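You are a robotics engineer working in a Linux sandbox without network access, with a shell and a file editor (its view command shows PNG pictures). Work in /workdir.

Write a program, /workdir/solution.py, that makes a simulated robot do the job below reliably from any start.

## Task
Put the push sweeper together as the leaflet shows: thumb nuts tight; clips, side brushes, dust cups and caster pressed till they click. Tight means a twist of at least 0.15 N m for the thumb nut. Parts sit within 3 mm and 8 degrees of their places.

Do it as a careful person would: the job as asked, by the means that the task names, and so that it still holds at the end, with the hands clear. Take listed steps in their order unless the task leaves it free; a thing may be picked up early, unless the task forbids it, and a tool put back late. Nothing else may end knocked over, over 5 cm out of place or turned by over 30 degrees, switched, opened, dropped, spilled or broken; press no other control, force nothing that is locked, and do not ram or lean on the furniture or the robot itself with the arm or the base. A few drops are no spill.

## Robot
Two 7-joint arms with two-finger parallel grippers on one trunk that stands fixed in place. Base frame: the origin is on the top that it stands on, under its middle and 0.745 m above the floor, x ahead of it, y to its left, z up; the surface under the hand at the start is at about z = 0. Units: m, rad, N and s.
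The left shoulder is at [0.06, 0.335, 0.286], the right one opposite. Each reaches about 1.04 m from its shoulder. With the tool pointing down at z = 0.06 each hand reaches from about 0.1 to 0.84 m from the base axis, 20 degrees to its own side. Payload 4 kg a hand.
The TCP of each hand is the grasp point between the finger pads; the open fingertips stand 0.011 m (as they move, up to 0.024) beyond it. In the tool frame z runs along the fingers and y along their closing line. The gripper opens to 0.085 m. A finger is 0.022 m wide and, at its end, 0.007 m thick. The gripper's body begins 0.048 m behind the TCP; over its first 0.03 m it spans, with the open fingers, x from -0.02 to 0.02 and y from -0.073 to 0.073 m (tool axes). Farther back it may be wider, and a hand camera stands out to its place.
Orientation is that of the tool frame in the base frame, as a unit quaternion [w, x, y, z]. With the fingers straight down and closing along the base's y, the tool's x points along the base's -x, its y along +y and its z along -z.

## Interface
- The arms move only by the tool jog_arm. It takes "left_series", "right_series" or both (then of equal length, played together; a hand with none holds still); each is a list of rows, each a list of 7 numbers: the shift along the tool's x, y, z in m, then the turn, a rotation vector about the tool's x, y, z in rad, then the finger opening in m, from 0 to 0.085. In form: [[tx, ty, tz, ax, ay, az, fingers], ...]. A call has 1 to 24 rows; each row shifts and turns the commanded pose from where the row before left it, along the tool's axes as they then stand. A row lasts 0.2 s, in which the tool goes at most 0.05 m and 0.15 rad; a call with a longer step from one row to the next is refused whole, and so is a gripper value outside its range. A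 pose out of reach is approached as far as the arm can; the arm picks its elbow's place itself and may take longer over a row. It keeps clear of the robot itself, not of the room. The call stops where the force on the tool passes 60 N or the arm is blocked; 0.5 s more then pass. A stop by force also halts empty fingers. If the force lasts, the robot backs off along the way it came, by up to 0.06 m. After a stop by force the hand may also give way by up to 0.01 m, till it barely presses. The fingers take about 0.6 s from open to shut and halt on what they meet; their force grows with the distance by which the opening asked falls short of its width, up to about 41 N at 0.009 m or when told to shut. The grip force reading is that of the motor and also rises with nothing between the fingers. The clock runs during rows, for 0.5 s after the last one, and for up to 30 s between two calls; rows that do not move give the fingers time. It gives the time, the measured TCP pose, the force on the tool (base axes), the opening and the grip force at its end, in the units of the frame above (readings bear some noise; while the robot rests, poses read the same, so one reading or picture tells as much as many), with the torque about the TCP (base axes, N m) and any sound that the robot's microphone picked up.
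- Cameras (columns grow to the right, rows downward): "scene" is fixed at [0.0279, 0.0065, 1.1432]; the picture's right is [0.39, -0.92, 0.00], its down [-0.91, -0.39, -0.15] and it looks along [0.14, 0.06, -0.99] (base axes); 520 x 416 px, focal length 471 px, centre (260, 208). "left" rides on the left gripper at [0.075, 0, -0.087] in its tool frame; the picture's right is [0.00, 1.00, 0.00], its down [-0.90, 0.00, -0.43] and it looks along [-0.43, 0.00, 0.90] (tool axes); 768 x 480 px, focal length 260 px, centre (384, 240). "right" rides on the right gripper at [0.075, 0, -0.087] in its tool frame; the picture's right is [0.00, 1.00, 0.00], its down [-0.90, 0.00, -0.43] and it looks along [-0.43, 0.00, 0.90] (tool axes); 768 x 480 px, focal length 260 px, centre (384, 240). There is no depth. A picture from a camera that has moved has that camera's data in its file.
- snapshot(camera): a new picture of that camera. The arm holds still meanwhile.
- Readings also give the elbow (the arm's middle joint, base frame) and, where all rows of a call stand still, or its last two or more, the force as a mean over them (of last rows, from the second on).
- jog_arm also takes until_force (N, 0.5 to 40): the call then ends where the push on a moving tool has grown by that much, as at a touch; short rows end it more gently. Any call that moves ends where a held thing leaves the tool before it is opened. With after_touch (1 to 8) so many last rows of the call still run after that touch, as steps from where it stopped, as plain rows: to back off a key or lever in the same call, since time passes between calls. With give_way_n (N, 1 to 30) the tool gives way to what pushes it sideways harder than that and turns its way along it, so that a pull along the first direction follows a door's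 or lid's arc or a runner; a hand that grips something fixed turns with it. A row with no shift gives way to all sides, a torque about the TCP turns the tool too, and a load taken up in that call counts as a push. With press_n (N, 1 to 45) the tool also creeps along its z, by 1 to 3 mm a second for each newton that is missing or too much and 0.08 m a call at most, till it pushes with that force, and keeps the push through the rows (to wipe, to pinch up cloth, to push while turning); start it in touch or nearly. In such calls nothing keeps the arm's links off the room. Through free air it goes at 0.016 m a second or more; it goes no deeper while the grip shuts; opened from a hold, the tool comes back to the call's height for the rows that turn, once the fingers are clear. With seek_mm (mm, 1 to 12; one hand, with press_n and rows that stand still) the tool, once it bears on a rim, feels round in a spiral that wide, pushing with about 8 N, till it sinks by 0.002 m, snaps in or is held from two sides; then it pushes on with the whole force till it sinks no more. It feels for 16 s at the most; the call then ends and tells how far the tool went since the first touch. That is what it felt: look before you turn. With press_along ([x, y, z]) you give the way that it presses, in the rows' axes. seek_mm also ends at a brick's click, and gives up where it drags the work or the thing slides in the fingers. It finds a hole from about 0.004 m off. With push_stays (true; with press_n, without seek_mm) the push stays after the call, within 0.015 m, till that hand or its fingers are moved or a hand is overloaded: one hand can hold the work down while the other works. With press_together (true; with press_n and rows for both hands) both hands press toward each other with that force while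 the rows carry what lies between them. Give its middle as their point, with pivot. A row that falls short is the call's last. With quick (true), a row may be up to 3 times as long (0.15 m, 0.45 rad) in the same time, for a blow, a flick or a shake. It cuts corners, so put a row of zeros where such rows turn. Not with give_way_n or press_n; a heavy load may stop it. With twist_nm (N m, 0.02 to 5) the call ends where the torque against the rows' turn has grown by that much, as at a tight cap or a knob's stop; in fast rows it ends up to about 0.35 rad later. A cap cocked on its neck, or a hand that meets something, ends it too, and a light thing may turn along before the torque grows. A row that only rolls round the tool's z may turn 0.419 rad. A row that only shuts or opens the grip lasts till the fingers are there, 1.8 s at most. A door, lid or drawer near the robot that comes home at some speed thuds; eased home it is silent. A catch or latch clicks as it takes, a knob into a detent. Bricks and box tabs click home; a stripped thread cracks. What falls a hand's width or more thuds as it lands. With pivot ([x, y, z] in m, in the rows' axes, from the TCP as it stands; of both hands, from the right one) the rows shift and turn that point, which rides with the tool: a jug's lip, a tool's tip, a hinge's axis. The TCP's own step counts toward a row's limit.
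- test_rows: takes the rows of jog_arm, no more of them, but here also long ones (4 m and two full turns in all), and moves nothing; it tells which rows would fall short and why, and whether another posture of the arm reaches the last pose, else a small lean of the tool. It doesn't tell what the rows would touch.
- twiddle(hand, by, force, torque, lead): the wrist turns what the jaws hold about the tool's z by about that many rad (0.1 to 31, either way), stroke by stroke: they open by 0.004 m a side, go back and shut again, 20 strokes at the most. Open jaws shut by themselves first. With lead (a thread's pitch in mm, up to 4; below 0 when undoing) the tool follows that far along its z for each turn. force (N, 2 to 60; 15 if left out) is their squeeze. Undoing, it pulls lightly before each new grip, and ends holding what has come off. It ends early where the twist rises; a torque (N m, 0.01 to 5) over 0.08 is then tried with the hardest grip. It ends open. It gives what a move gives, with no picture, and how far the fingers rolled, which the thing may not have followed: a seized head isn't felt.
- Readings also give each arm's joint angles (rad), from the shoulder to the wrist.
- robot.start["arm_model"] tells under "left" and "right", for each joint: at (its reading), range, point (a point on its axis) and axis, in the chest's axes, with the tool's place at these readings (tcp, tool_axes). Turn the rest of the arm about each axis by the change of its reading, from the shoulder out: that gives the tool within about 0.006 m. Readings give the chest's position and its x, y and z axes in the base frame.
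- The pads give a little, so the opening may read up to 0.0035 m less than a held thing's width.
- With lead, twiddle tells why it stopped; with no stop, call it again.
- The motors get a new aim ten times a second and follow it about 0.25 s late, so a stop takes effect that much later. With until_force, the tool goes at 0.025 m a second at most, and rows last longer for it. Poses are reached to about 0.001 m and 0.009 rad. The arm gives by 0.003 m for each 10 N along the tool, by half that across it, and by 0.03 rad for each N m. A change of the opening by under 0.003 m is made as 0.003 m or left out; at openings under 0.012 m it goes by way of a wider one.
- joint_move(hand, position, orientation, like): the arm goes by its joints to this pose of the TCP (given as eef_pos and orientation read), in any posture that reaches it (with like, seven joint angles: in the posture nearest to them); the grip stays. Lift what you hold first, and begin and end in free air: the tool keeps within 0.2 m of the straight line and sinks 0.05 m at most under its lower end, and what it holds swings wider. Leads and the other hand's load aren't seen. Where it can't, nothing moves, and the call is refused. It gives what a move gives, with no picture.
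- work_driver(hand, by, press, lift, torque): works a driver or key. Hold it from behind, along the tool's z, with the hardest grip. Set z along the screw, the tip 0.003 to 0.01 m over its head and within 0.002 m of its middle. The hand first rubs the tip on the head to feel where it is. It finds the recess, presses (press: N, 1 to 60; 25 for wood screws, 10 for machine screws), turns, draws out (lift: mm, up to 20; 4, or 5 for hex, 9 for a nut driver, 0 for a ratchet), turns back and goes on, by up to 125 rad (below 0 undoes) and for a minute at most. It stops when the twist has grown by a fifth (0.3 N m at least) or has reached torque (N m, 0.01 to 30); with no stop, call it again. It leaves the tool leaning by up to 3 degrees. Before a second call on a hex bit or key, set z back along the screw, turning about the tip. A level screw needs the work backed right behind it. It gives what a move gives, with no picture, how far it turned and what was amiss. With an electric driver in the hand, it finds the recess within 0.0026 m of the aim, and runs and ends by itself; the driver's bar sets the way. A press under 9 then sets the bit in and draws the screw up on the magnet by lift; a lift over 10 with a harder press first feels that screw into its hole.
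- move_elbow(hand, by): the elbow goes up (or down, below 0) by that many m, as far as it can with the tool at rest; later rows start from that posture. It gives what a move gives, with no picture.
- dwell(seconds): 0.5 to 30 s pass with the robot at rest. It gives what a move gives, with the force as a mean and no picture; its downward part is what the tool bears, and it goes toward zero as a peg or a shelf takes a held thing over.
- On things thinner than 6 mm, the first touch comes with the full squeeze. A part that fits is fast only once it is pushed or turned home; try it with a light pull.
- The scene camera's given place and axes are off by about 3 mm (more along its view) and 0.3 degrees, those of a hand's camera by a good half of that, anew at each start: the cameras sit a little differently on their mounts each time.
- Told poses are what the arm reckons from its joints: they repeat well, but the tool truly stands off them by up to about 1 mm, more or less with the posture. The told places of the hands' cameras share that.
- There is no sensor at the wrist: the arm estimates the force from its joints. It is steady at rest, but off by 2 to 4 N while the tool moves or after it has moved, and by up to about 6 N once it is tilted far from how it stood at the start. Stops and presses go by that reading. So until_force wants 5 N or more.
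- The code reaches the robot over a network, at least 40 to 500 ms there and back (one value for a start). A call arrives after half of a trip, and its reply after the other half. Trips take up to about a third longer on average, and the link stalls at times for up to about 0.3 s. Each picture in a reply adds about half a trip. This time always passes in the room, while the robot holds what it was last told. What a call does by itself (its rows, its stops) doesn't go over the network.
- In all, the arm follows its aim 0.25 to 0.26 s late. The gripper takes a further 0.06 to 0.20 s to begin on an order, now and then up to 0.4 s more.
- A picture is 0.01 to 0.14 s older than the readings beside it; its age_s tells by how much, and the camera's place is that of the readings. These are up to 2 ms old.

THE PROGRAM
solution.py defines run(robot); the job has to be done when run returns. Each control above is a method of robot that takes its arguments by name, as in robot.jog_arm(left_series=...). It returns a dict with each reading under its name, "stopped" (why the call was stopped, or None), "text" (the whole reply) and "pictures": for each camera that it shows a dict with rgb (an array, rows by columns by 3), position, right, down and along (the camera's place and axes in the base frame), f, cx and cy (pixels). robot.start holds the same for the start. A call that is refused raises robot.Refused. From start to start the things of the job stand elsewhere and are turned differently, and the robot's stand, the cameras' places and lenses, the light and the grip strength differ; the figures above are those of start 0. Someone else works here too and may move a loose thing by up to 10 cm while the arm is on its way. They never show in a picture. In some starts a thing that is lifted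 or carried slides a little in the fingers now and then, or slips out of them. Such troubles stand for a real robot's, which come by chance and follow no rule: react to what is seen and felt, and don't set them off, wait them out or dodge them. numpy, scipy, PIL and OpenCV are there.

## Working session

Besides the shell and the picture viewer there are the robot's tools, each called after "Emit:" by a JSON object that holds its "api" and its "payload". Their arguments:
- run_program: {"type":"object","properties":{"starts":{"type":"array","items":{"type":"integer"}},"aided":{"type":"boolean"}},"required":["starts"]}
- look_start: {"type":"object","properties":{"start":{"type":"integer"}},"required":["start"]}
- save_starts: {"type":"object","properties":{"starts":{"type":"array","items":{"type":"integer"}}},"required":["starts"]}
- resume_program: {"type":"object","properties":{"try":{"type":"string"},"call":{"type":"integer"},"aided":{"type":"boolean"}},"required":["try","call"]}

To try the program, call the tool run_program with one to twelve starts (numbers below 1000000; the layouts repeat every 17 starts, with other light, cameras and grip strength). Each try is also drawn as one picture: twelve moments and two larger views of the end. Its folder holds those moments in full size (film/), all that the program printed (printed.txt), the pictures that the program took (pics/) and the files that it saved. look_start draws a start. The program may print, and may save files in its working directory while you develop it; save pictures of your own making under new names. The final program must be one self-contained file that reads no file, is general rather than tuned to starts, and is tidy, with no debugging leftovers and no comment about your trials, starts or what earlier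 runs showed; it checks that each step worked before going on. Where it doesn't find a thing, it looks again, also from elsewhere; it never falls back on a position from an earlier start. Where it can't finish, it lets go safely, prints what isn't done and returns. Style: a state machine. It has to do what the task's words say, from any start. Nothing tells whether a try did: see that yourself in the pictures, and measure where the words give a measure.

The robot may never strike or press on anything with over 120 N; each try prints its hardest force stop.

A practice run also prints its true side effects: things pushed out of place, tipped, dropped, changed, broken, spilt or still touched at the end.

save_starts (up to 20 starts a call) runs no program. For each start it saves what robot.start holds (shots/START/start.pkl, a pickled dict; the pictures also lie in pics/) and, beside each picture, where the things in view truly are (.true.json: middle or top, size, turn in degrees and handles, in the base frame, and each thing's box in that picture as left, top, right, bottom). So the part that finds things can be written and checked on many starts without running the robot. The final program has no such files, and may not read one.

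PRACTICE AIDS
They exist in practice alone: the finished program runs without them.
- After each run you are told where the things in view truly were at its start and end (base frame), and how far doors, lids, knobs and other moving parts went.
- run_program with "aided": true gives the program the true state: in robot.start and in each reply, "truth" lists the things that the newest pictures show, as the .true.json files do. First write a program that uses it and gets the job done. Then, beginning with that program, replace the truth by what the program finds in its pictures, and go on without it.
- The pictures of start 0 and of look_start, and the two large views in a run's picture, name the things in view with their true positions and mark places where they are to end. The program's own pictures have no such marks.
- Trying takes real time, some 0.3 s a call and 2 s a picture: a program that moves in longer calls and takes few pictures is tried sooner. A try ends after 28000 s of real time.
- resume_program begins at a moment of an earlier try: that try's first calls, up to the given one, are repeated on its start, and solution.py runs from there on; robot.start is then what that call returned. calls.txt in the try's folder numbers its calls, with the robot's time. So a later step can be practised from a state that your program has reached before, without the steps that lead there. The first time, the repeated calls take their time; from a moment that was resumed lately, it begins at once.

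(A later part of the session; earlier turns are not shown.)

View /workdir/v/b.png

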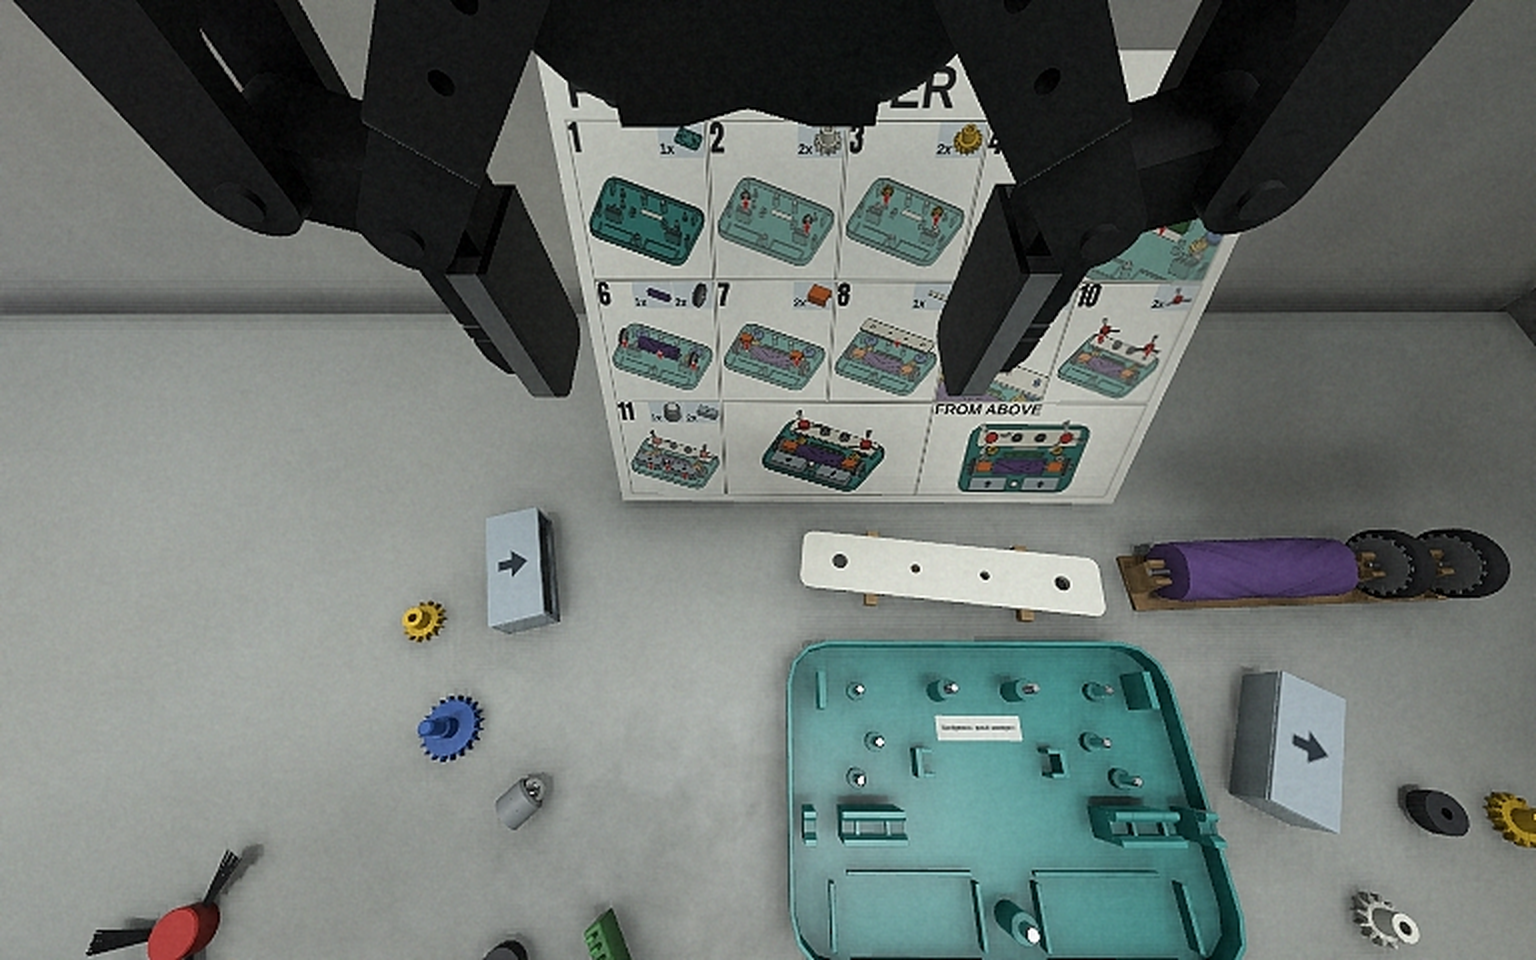

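```bash
mkdir -p /workdir/dev; cd /workdir; cat > dev/explib.py <<'EOF'
import numpy as np, math, pickle, time
from scipy.spatial.transform import Rotation as Rot
from PIL import Image
DOWN=np.diag([-1.,1,-1])
def qR(q): return Rot.from_quat([q[1],q[2],q[3],q[0]]).as_matrix()
def Rq(R):
    q=Rot.from_matrix(R).as_quat(); return [q[3],q[0],q[1],q[2]]
def Rz(a): return Rot.from_rotvec([0,0,a]).as_matrix()
def Ry(a): return Rot.from_rotvec([0,a,0]).as_matrix()
def Rx(a): return Rot.from_rotvec([a,0,0]).as_matrix()
CAMP=np.array([0.075,0,-0.087])
class Arm:
    def __init__(s,robot,hand):
        s.r=robot; s.h=hand; s.last=robot.start
        s.p=np.array(robot.start[hand+'_eef_pos']); s.R=qR(robot.start[hand+'_orientation']); s.g=0.085
    def sync(s):
        s.p=np.array(s.last[s.h+'_eef_pos']); s.R=qR(s.last[s.h+'_orientation'])
    def rows(s,p,R,g,step=0.045,astep=0.14):
        p=np.array(p,float)
        rv=Rot.from_matrix(s.R.T@R).as_rotvec()
        n=max(1,int(math.ceil(max(np.linalg.norm(p-s.p)/step,np.linalg.norm(rv)/astep))))
        out=[];Rc=s.R
        for i in range(n):
            out.append([*map(float,Rc.T@(p-s.p)/n),*map(float,rv/n),float(g)])
            Rc=Rc@Rot.from_rotvec(rv/n).as_matrix()
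        s.p=p;s.R=R;s.g=g
        return out
    def go(s,p=None,R=None,g=None,step=0.045,**kw):
        rows=s.rows(s.p if p is None else p,s.R if R is None else R,s.g if g is None else g,step)
        for i in range(0,len(rows),24):
            s.last=s.r.jog_arm(**{s.h+'_series':rows[i:i+24]},**kw)
            if s.last['stopped']: 
                print('STOP',s.last['stopped']); s.sync(); break
        e=np.array(s.last[s.h+'_eef_pos'])-s.p
        if np.linalg.norm(e)>0.003: print('err',e.round(4)); 
        return s.last
    def cam(s,c,R,g=None):
        return s.go(np.array(c)-R@CAMP,R,g)
    def snap(s):
        return s.r.snapshot(camera=s.h)
EOF
cat > dev/e1.py <<'EOF'
def run(robot):
    L=Arm(robot,'left'); Rr=Arm(robot,'right')
    r=Rr.go([0.35,-0.45,0.33]); print(r.keys(), list(r['pictures'].keys())); print(r['text'])
    # leaflet
    R=Ry(-0.55)@DOWN
    for (x,z) in [(0.44,0.33),(0.42,0.25),(0.40,0.19)]:
        for y in [0.24,0.10,-0.04]:
            L.cam([x,y,z],R); s=L.snap()
    print(s['text'])
EOF
cat dev/explib.py dev/e1.py > solution.py
```

```text
(no output)
```

Emit:
{"api": "run_program", "payload": {"starts": [0]}}

```text
start 0: the program ran to its end; ended at 20 s after 19 calls; force stops 0; side effects: none; picture: runs/003_start0/film.png
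truly, at the start (base frame, m): sweeper shell middle [0.304, 0.04, 0.023], turned -90.0 degrees; small gear middle [0.125, 0.071, 0.01], turned -119.0 degrees; middle gear middle [0.416, 0.458, 0.01], turned -157.0 degrees; large gear middle [0.341, 0.417, 0.019], turned -75.0 degrees; sweeper wheel middle [0.453, -0.277, 0.033], turned -88.0 degrees; small gear middle [0.233, -0.191, 0.01], turned -22.0 degrees; middle gear middle [0.286, -0.309, 0.01], turned 62.0 degrees; large gear middle [0.146, -0.079, 0.019], turned 55.0 degrees; sweeper wheel middle [0.454, -0.33, 0.033], turned -88.0 degrees; brush roller middle [0.45, -0.171, 0.033], turned -88.0 degrees; lint comb middle [0.196, 0.271, 0.019], turned -149.0 degrees; gear cover middle [0.452, 0.047, 0.013], turned -96.0 degrees; axle clip middle [0.156, 0.366, 0.008], turned 148.0 degrees; dust cup middle [0.454, 0.384, 0.017], turned -166.0 degrees; thumb nut middle [0.21, 0.35, 0.008], turned 87.0 degrees; side brush middle [0.22, 0.547, 0.009], turned 124.0 degrees
truly, at the end (base frame, m): sweeper shell middle [0.304, 0.04, 0.023], turned -90.0 degrees; small gear middle [0.125, 0.071, 0.01], turned -119.0 degrees; sweeper wheel middle [0.453, -0.277, 0.033], turned -88.0 degrees; small gear middle [0.233, -0.191, 0.01], turned -22.0 degrees; middle gear middle [0.286, -0.309, 0.01], turned 62.0 degrees; large gear middle [0.146, -0.079, 0.019], turned 55.0 degrees; sweeper wheel middle [0.454, -0.33, 0.033], turned -88.0 degrees; brush roller middle [0.45, -0.171, 0.033], turned -88.0 degrees; lint comb middle [0.196, 0.271, 0.019], turned -149.0 degrees; gear cover middle [0.452, 0.047, 0.013], turned -96.0 degrees; axle clip middle [0.156, 0.366, 0.008], turned 148.0 degrees; thumb nut middle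 [0.21, 0.35, 0.008], turned 87.0 degrees; side brush middle [0.22, 0.547, 0.009], turned 124.0 degrees; axle clip middle [0.174, -0.175, 0.008], turned -95.0 degrees; dust cup middle [0.33, -0.164, 0.017], turned 152.0 degrees; thumb nut middle [0.291, -0.253, 0.008], turned -120.0 degrees
STOP stopped in row 6 (right hand): the arm was blocked (upper arm on something outside); the commanded pose is now the measured one
dict_keys(['stopped', 'text', 'time', 'left_eef_pos', 'left_orientation', 'left_wrist_force', 'left_moment', 'left_width', 'left_finger_force', 'left_joint angles', 'left_elbow', 'right_eef_pos', 'right_orientation', 'right_wrist_force', 'right_moment', 'right_width', 'right_finger_force', 'right_joint angles', 'right_elbow', "right joints allow a turn about the tool's z of", 'the right upper arm leant on something, up to 39 N', 'chest position', 'chest axes', 'stops so far', 'stopped in row 6 (right hand)', 'pictures']) []
time: 1.9
left_eef_pos: [0.4182, 0.1922, 0.3295]
left_orientation: [0.0, 0.0, 1.0, 0.0]
left_wrist_force: [-0.4, 1.3, -0.9]
left_moment: [-0.13, -0.03, 0.01]
left_width: 0.0852
left_finger_force: 0.0
left_joint angles: [-0.051, 0.216, -0.52, 1.571, 0.11, 1.382, 2.663]
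left_elbow: [0.1471, 0.3409, 0.697]
right_eef_pos: [0.3585, -0.414, 0.3333]
right_orientation: [0.003, 0.0, 1.0, -0.004]
right_wrist_force: [0.6, -0.6, -0.6]
right_moment: [0.06, 0.24, -0.22]
right_width: 0.0852
right_finger_force: 0.0
right_joint angles: [-1.473, 0.52, -1.796, 1.751, 0.517, 1.522, 2.759]
right_elbow: [0.067, -0.5339, 0.654]
right joints allow a turn about the tool's z of: [6.283, -0.873]
the right upper arm leant on something, up to 39 N
chest position: [0.0002, 0.0001, 0.2861]
chest axes: [[1.0, -0.0001, -0.0001], [0.0001, 1.0, -0.0001], [0.0001, 0.0001, 1.0]]
stops so far: 1
stopped in row 6 (right hand): the arm was blocked (upper arm on something outside); the commanded pose is now the measured one
taken
```

View /workdir/runs/003_start0/film.png

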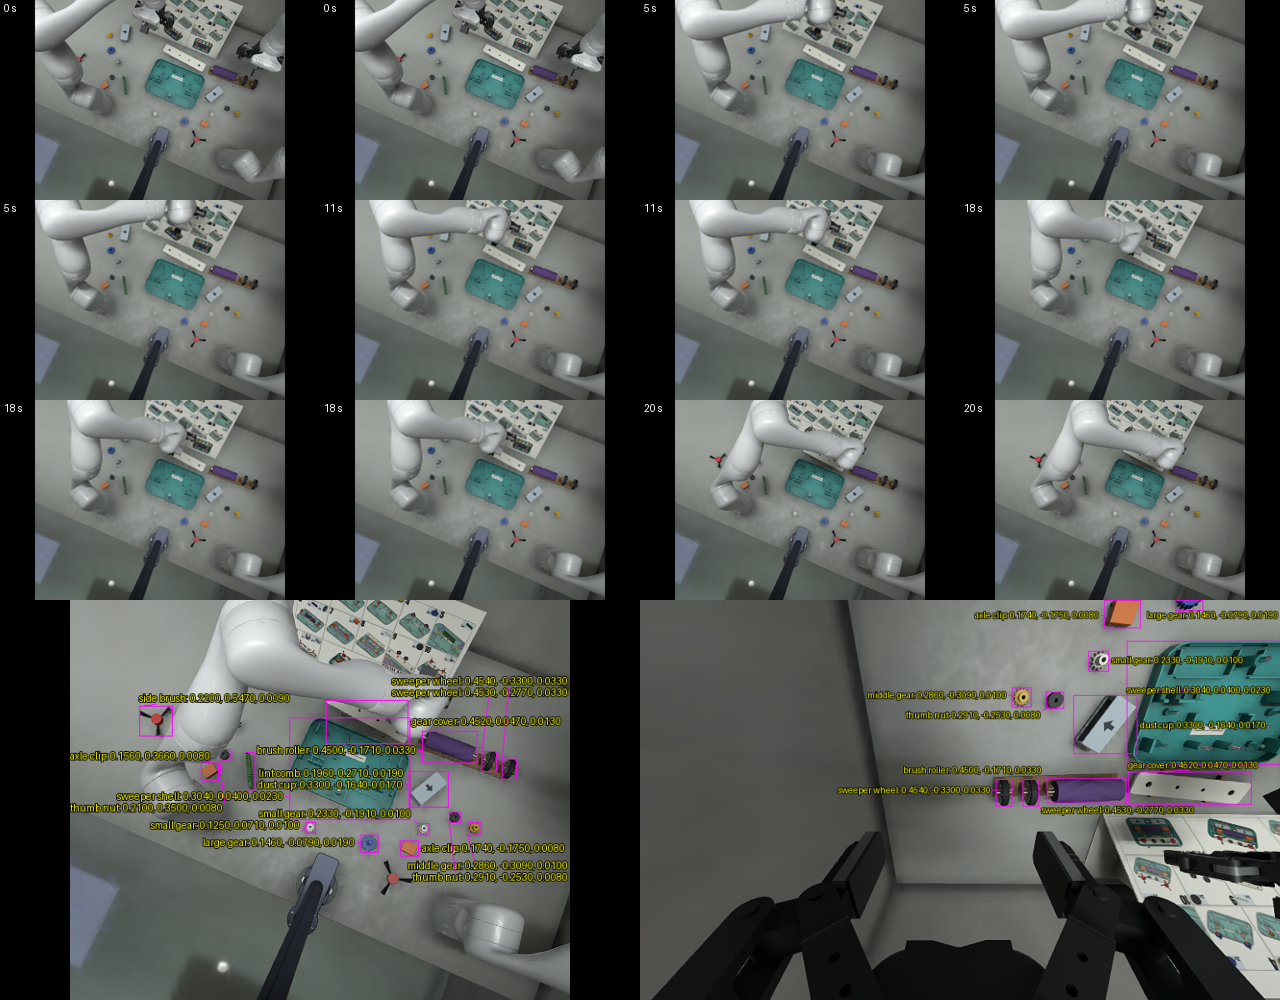

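```bash
cd /workdir; ls -R runs/003_start0; cat runs/003_start0/calls.txt | cut -c1-200
```

```text
runs/003_start0:
calls.txt
film
film.png
pics
printed.txt
solution.py

runs/003_start0/film:
00_0s.png
01_0s.png
02_5s.png
03_5s.png
04_5s.png
05_11s.png
06_11s.png
07_18s.png
08_18s.png
09_18s.png
10_20s.png
11_20s.png

runs/003_start0/pics:
000_left.json
000_left.png
000_right.json
000_right.png
000_scene.json
000_scene.png
003_left.json
003_left.png
006_left.json
006_left.png
008_left.json
008_left.png
010_left.json
010_left.png
013_left.json
013_left.png
015_left.json
015_left.png
017_left.json
017_left.png
020_left.json
020_left.png
022_left.json
022_left.png
1 1.9 s jog_arm
2 3.6 s jog_arm
3 3.8 s snapshot
4 5.3 s jog_arm
5 5.5 s snapshot
6 7.0 s jog_arm
7 7.2 s snapshot
8 9.3 s jog_arm
9 9.5 s snapshot
10 11.0 s jog_arm
11 11.2 s snapshot
12 12.7 s jog_arm
13 12.9 s snapshot
14 15.8 s jog_arm
15 15.9 s snapshot
16 18.2 s jog_arm
17 18.5 s snapshot
18 20.0 s jog_arm
19 20.2 s snapshot
```

```bash
cd /workdir; python3 -c "
from PIL import Image
import glob
fs=sorted(glob.glob('runs/003_start0/pics/*_left.png'))[1:]
W=Image.new('RGB',(768*3,480*3))
for i,f in enumerate(fs):
    W.paste(Image.open(f).rotate(180),((i%3)*768,(i//3)*480))
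W.save('v/a.png')
"
```

```text
(no output)
```

View /workdir/v/a.png

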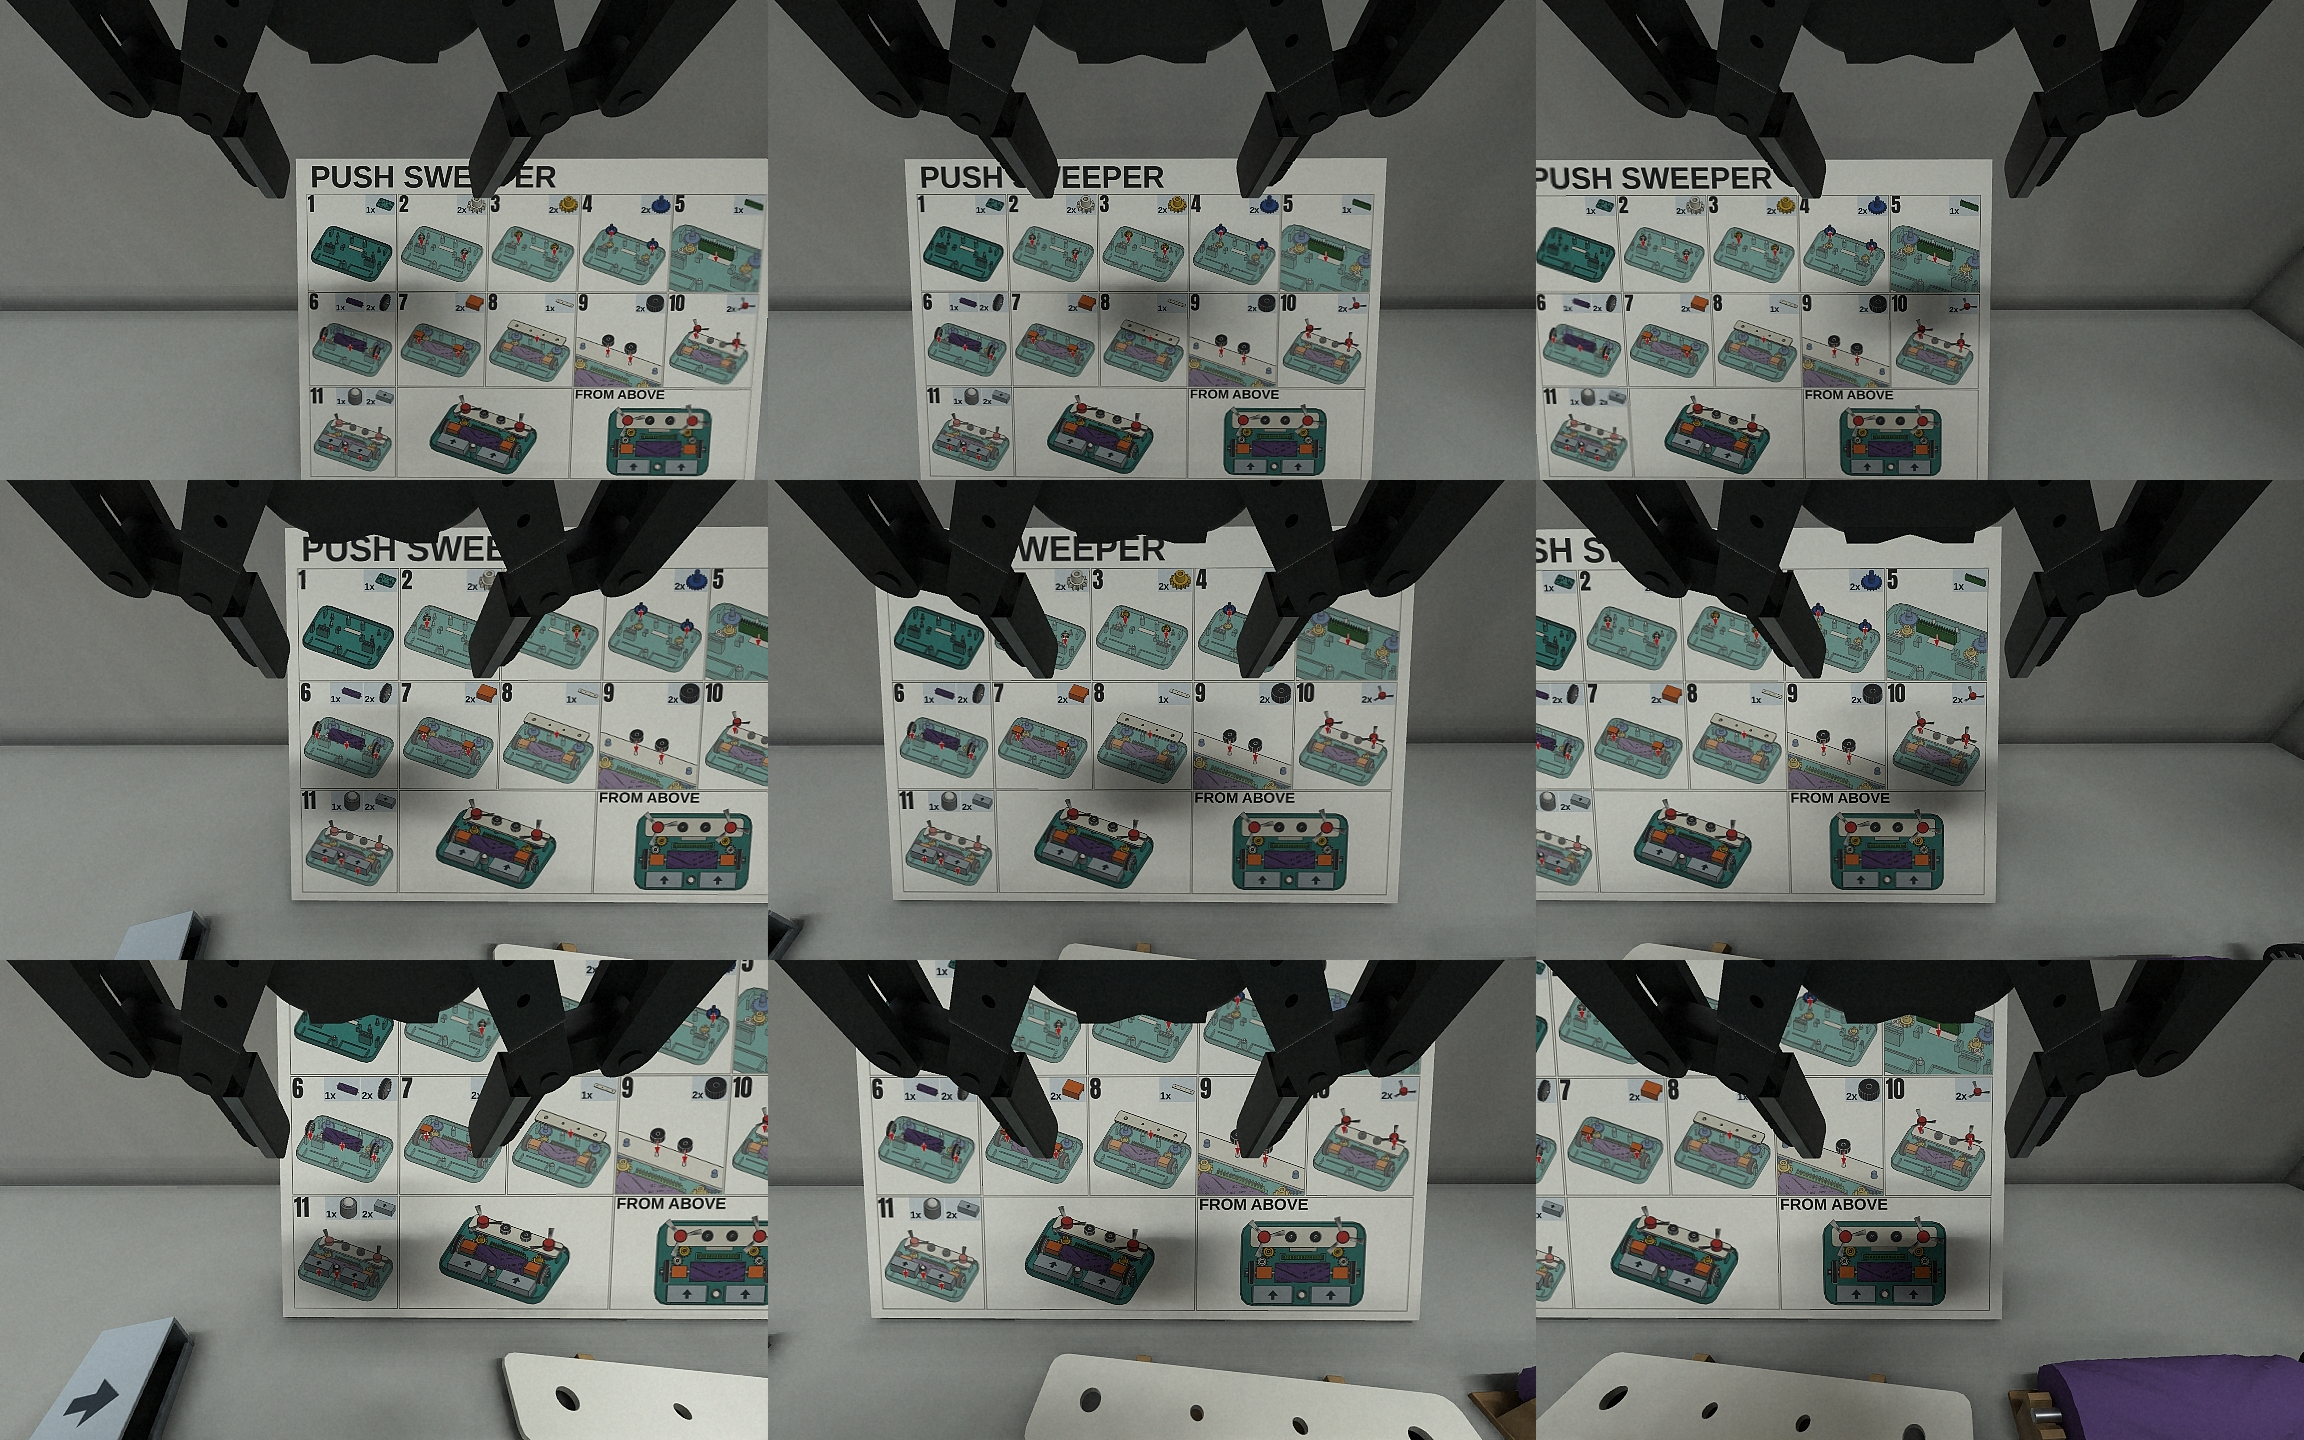

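```bash
cd /workdir; cat > dev/e1.py <<'EOF'
def run(robot):
    L=Arm(robot,'left'); Rr=Arm(robot,'right')
    r=Rr.go([0.45,-0.36,0.36])
    R=Ry(-0.75)@DOWN
    n=np.array([-0.866,0,0.5]); up=np.array([0.5,0,0.866]); b=np.array([0.522,0,0])
    L.cam([0.42,0.2,0.36],R)
    for h,ys in [(0.225,[0.23,0.07,-0.05]),(0.145,[-0.04,0.1,0.23]),(0.065,[0.26,0.14,-0.02])]:
        for y in ys:
            L.cam(b+up*(h+0.02)+n*0.145+[0,y,0],R); s=L.snap()
    L.go([0.35,0.04,0.25],DOWN)
    Rv=Ry(0.445)@DOWN
    c=np.array([0.304,0.04,0])
    L.cam(c+[0.02,0,0.26],Rv); L.snap()
    for dx in [0.06,-0.02]:
        for dy in [0.08,0,-0.08]:
            L.cam(c+[dx,dy,0.19],Rv); L.snap()
    for yaw in [0,0.8,1.57,-0.8,-1.57]:
        R=Rz(yaw)@DOWN
        for dy in [0.07,-0.07]:
            L.go(c+[0,dy,0.10]+Rz(yaw)@[0.03,0,0],R); L.snap()
    print(L.last['text'])
EOF
cat dev/explib.py dev/e1.py > solution.py
```

```text
(no output)
```

Emit:
{"api": "run_program", "payload": {"starts": [0]}}

```text
start 0: the program ran to its end; ended at 59 s after 55 calls; force stops 0; side effects: none; picture: runs/004_start0/film.png
truly, at the start (base frame, m): sweeper shell middle [0.304, 0.04, 0.023], turned -90.0 degrees; small gear middle [0.125, 0.071, 0.01], turned -119.0 degrees; middle gear middle [0.416, 0.458, 0.01], turned -157.0 degrees; large gear middle [0.341, 0.417, 0.019], turned -75.0 degrees; sweeper wheel middle [0.453, -0.277, 0.033], turned -88.0 degrees; small gear middle [0.233, -0.191, 0.01], turned -22.0 degrees; middle gear middle [0.286, -0.309, 0.01], turned 62.0 degrees; large gear middle [0.146, -0.079, 0.019], turned 55.0 degrees; sweeper wheel middle [0.454, -0.33, 0.033], turned -88.0 degrees; brush roller middle [0.45, -0.171, 0.033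], turned -88.0 degrees; lint comb middle [0.196, 0.271, 0.019], turned -149.0 degrees; gear cover middle [0.452, 0.047, 0.013], turned -96.0 degrees; axle clip middle [0.156, 0.366, 0.008], turned 148.0 degrees; dust cup middle [0.454, 0.384, 0.017], turned -166.0 degrees; thumb nut middle [0.21, 0.35, 0.008], turned 87.0 degrees; side brush middle [0.22, 0.547, 0.009], turned 124.0 degrees
truly, at the end (base frame, m): sweeper shell middle [0.304, 0.04, 0.023], turned -90.0 degrees; small gear middle [0.125, 0.071, 0.01], turned -119.0 degrees; sweeper wheel middle [0.453, -0.277, 0.033], turned -88.0 degrees; small gear middle [0.233, -0.191, 0.01], turned -22.0 degrees; middle gear middle [0.286, -0.309, 0.01], turned 62.0 degrees; large gear middle [0.146, -0.079, 0.019], turned 55.0 degrees; sweeper wheel middle [0.454, -0.33, 0.033], turned -88.0 degrees; brush roller middle [0.45, -0.171, 0.033], turned -88.0 degrees; lint comb middle [0.196, 0.271, 0.019], turned -149.0 degrees; gear cover middle [0.452, 0.047, 0.013], turned -96.0 degrees; axle clip middle [0.156, 0.366, 0.008], turned 148.0 degrees; thumb nut middle [0.21, 0.35, 0.008], turned 87.0 degrees; side brush middle [0.22, 0.547, 0.009], turned 124.0 degrees; axle clip middle [0.174, -0.175, 0.008], turned -95.0 degrees; dust cup middle [0.33, -0.164, 0.017], turned 152.0 degrees; thumb nut middle [0.291, -0.253, 0.008], turned -120.0 degrees
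time: 58.8
left_eef_pos: [0.3045, -0.0592, 0.1001]
left_orientation: [0.0, 0.706, 0.708, -0.001]
left_wrist_force: [-1.5, 1.8, -1.3]
left_moment: [-0.11, -0.28, 0.15]
left_width: 0.0852
left_finger_force: 0.2
left_joint angles: [0.332, 1.019, -1.262, 1.733, 1.04, 1.222, 2.829]
left_elbow: [0.3989, 0.2241, 0.5109]
right_eef_pos: [0.4505, -0.3588, 0.3597]
right_orientation: [0.001, 0.0, 1.0, 0.0]
right_wrist_force: [0.7, -1.7, -0.3]
right_moment: [0.31, 0.08, -0.14]
right_width: 0.0852
right_finger_force: 0.1
right_joint angles: [-0.915, 0.433, -1.285, 1.454, 0.415, 1.559, 2.794]
right_elbow: [0.1561, -0.4721, 0.6699]
left joints allow a turn about the tool's z of: [0.349, -6.283]
chest position: [0.0002, 0.0001, 0.2861]
chest axes: [[1.0, 0.0, 0.0], [0.0, 1.0, 0.0], [0.0, 0.0, 1.0]]
```

```bash
cd /workdir; cat > dev/mont.py <<'EOF'
import sys,glob
from PIL import Image, ImageDraw
# usage: mont.py out cols scale crop(x0,y0,x1,y1 or -) rot files...
out,cols,scale,crop,rot=sys.argv[1],int(sys.argv[2]),float(sys.argv[3]),sys.argv[4],int(sys.argv[5])
ims=[]
for f in sys.argv[6:]:
    im=Image.open(f).convert('RGB')
    if crop!='-': im=im.crop(tuple(map(int,crop.split(','))))
    if rot: im=im.rotate(rot)
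    im=im.resize((int(im.width*scale),int(im.height*scale)),Image.LANCZOS)
    ImageDraw.Draw(im).text((3,3),'/'.join(f.split('/')[-3:]).replace('/pics',''),fill=(255,255,0))
    ims.append(im)
w=max(i.width for i in ims);h=max(i.height for i in ims)
W=Image.new('RGB',(w*cols,h*((len(ims)+cols-1)//cols)))
for i,im in enumerate(ims): W.paste(im,((i%cols)*w,(i//cols)*h))
W.save(out)
EOF
F=($(ls runs/004_start0/pics/*_left.png)); echo ${F[@]}; python3 dev/mont.py v/a.png 3 1.3 130,0,638,300 180 ${F[@]:1:9};  python3 dev/mont.py v/b.png 2 1.2 0,0,768,420 180 ${F[@]:10:7}
```

```text
runs/004_start0/pics/000_left.png runs/004_start0/pics/005_left.png runs/004_start0/pics/007_left.png runs/004_start0/pics/009_left.png runs/004_start0/pics/011_left.png runs/004_start0/pics/014_left.png runs/004_start0/pics/016_left.png runs/004_start0/pics/018_left.png runs/004_start0/pics/021_left.png runs/004_start0/pics/023_left.png runs/004_start0/pics/027_left.png runs/004_start0/pics/029_left.png runs/004_start0/pics/032_left.png runs/004_start0/pics/034_left.png runs/004_start0/pics/036_left.png runs/004_start0/pics/039_left.png runs/004_start0/pics/041_left.png runs/004_start0/pics/043_left.png runs/004_start0/pics/045_left.png runs/004_start0/pics/048_left.png runs/004_start0/pics/050_left.png runs/004_start0/pics/053_left.png runs/004_start0/pics/055_left.png runs/004_start0/pics/058_left.png runs/004_start0/pics/060_left.png runs/004_start0/pics/062_left.png runs/004_start0/pics/065_left.png
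```

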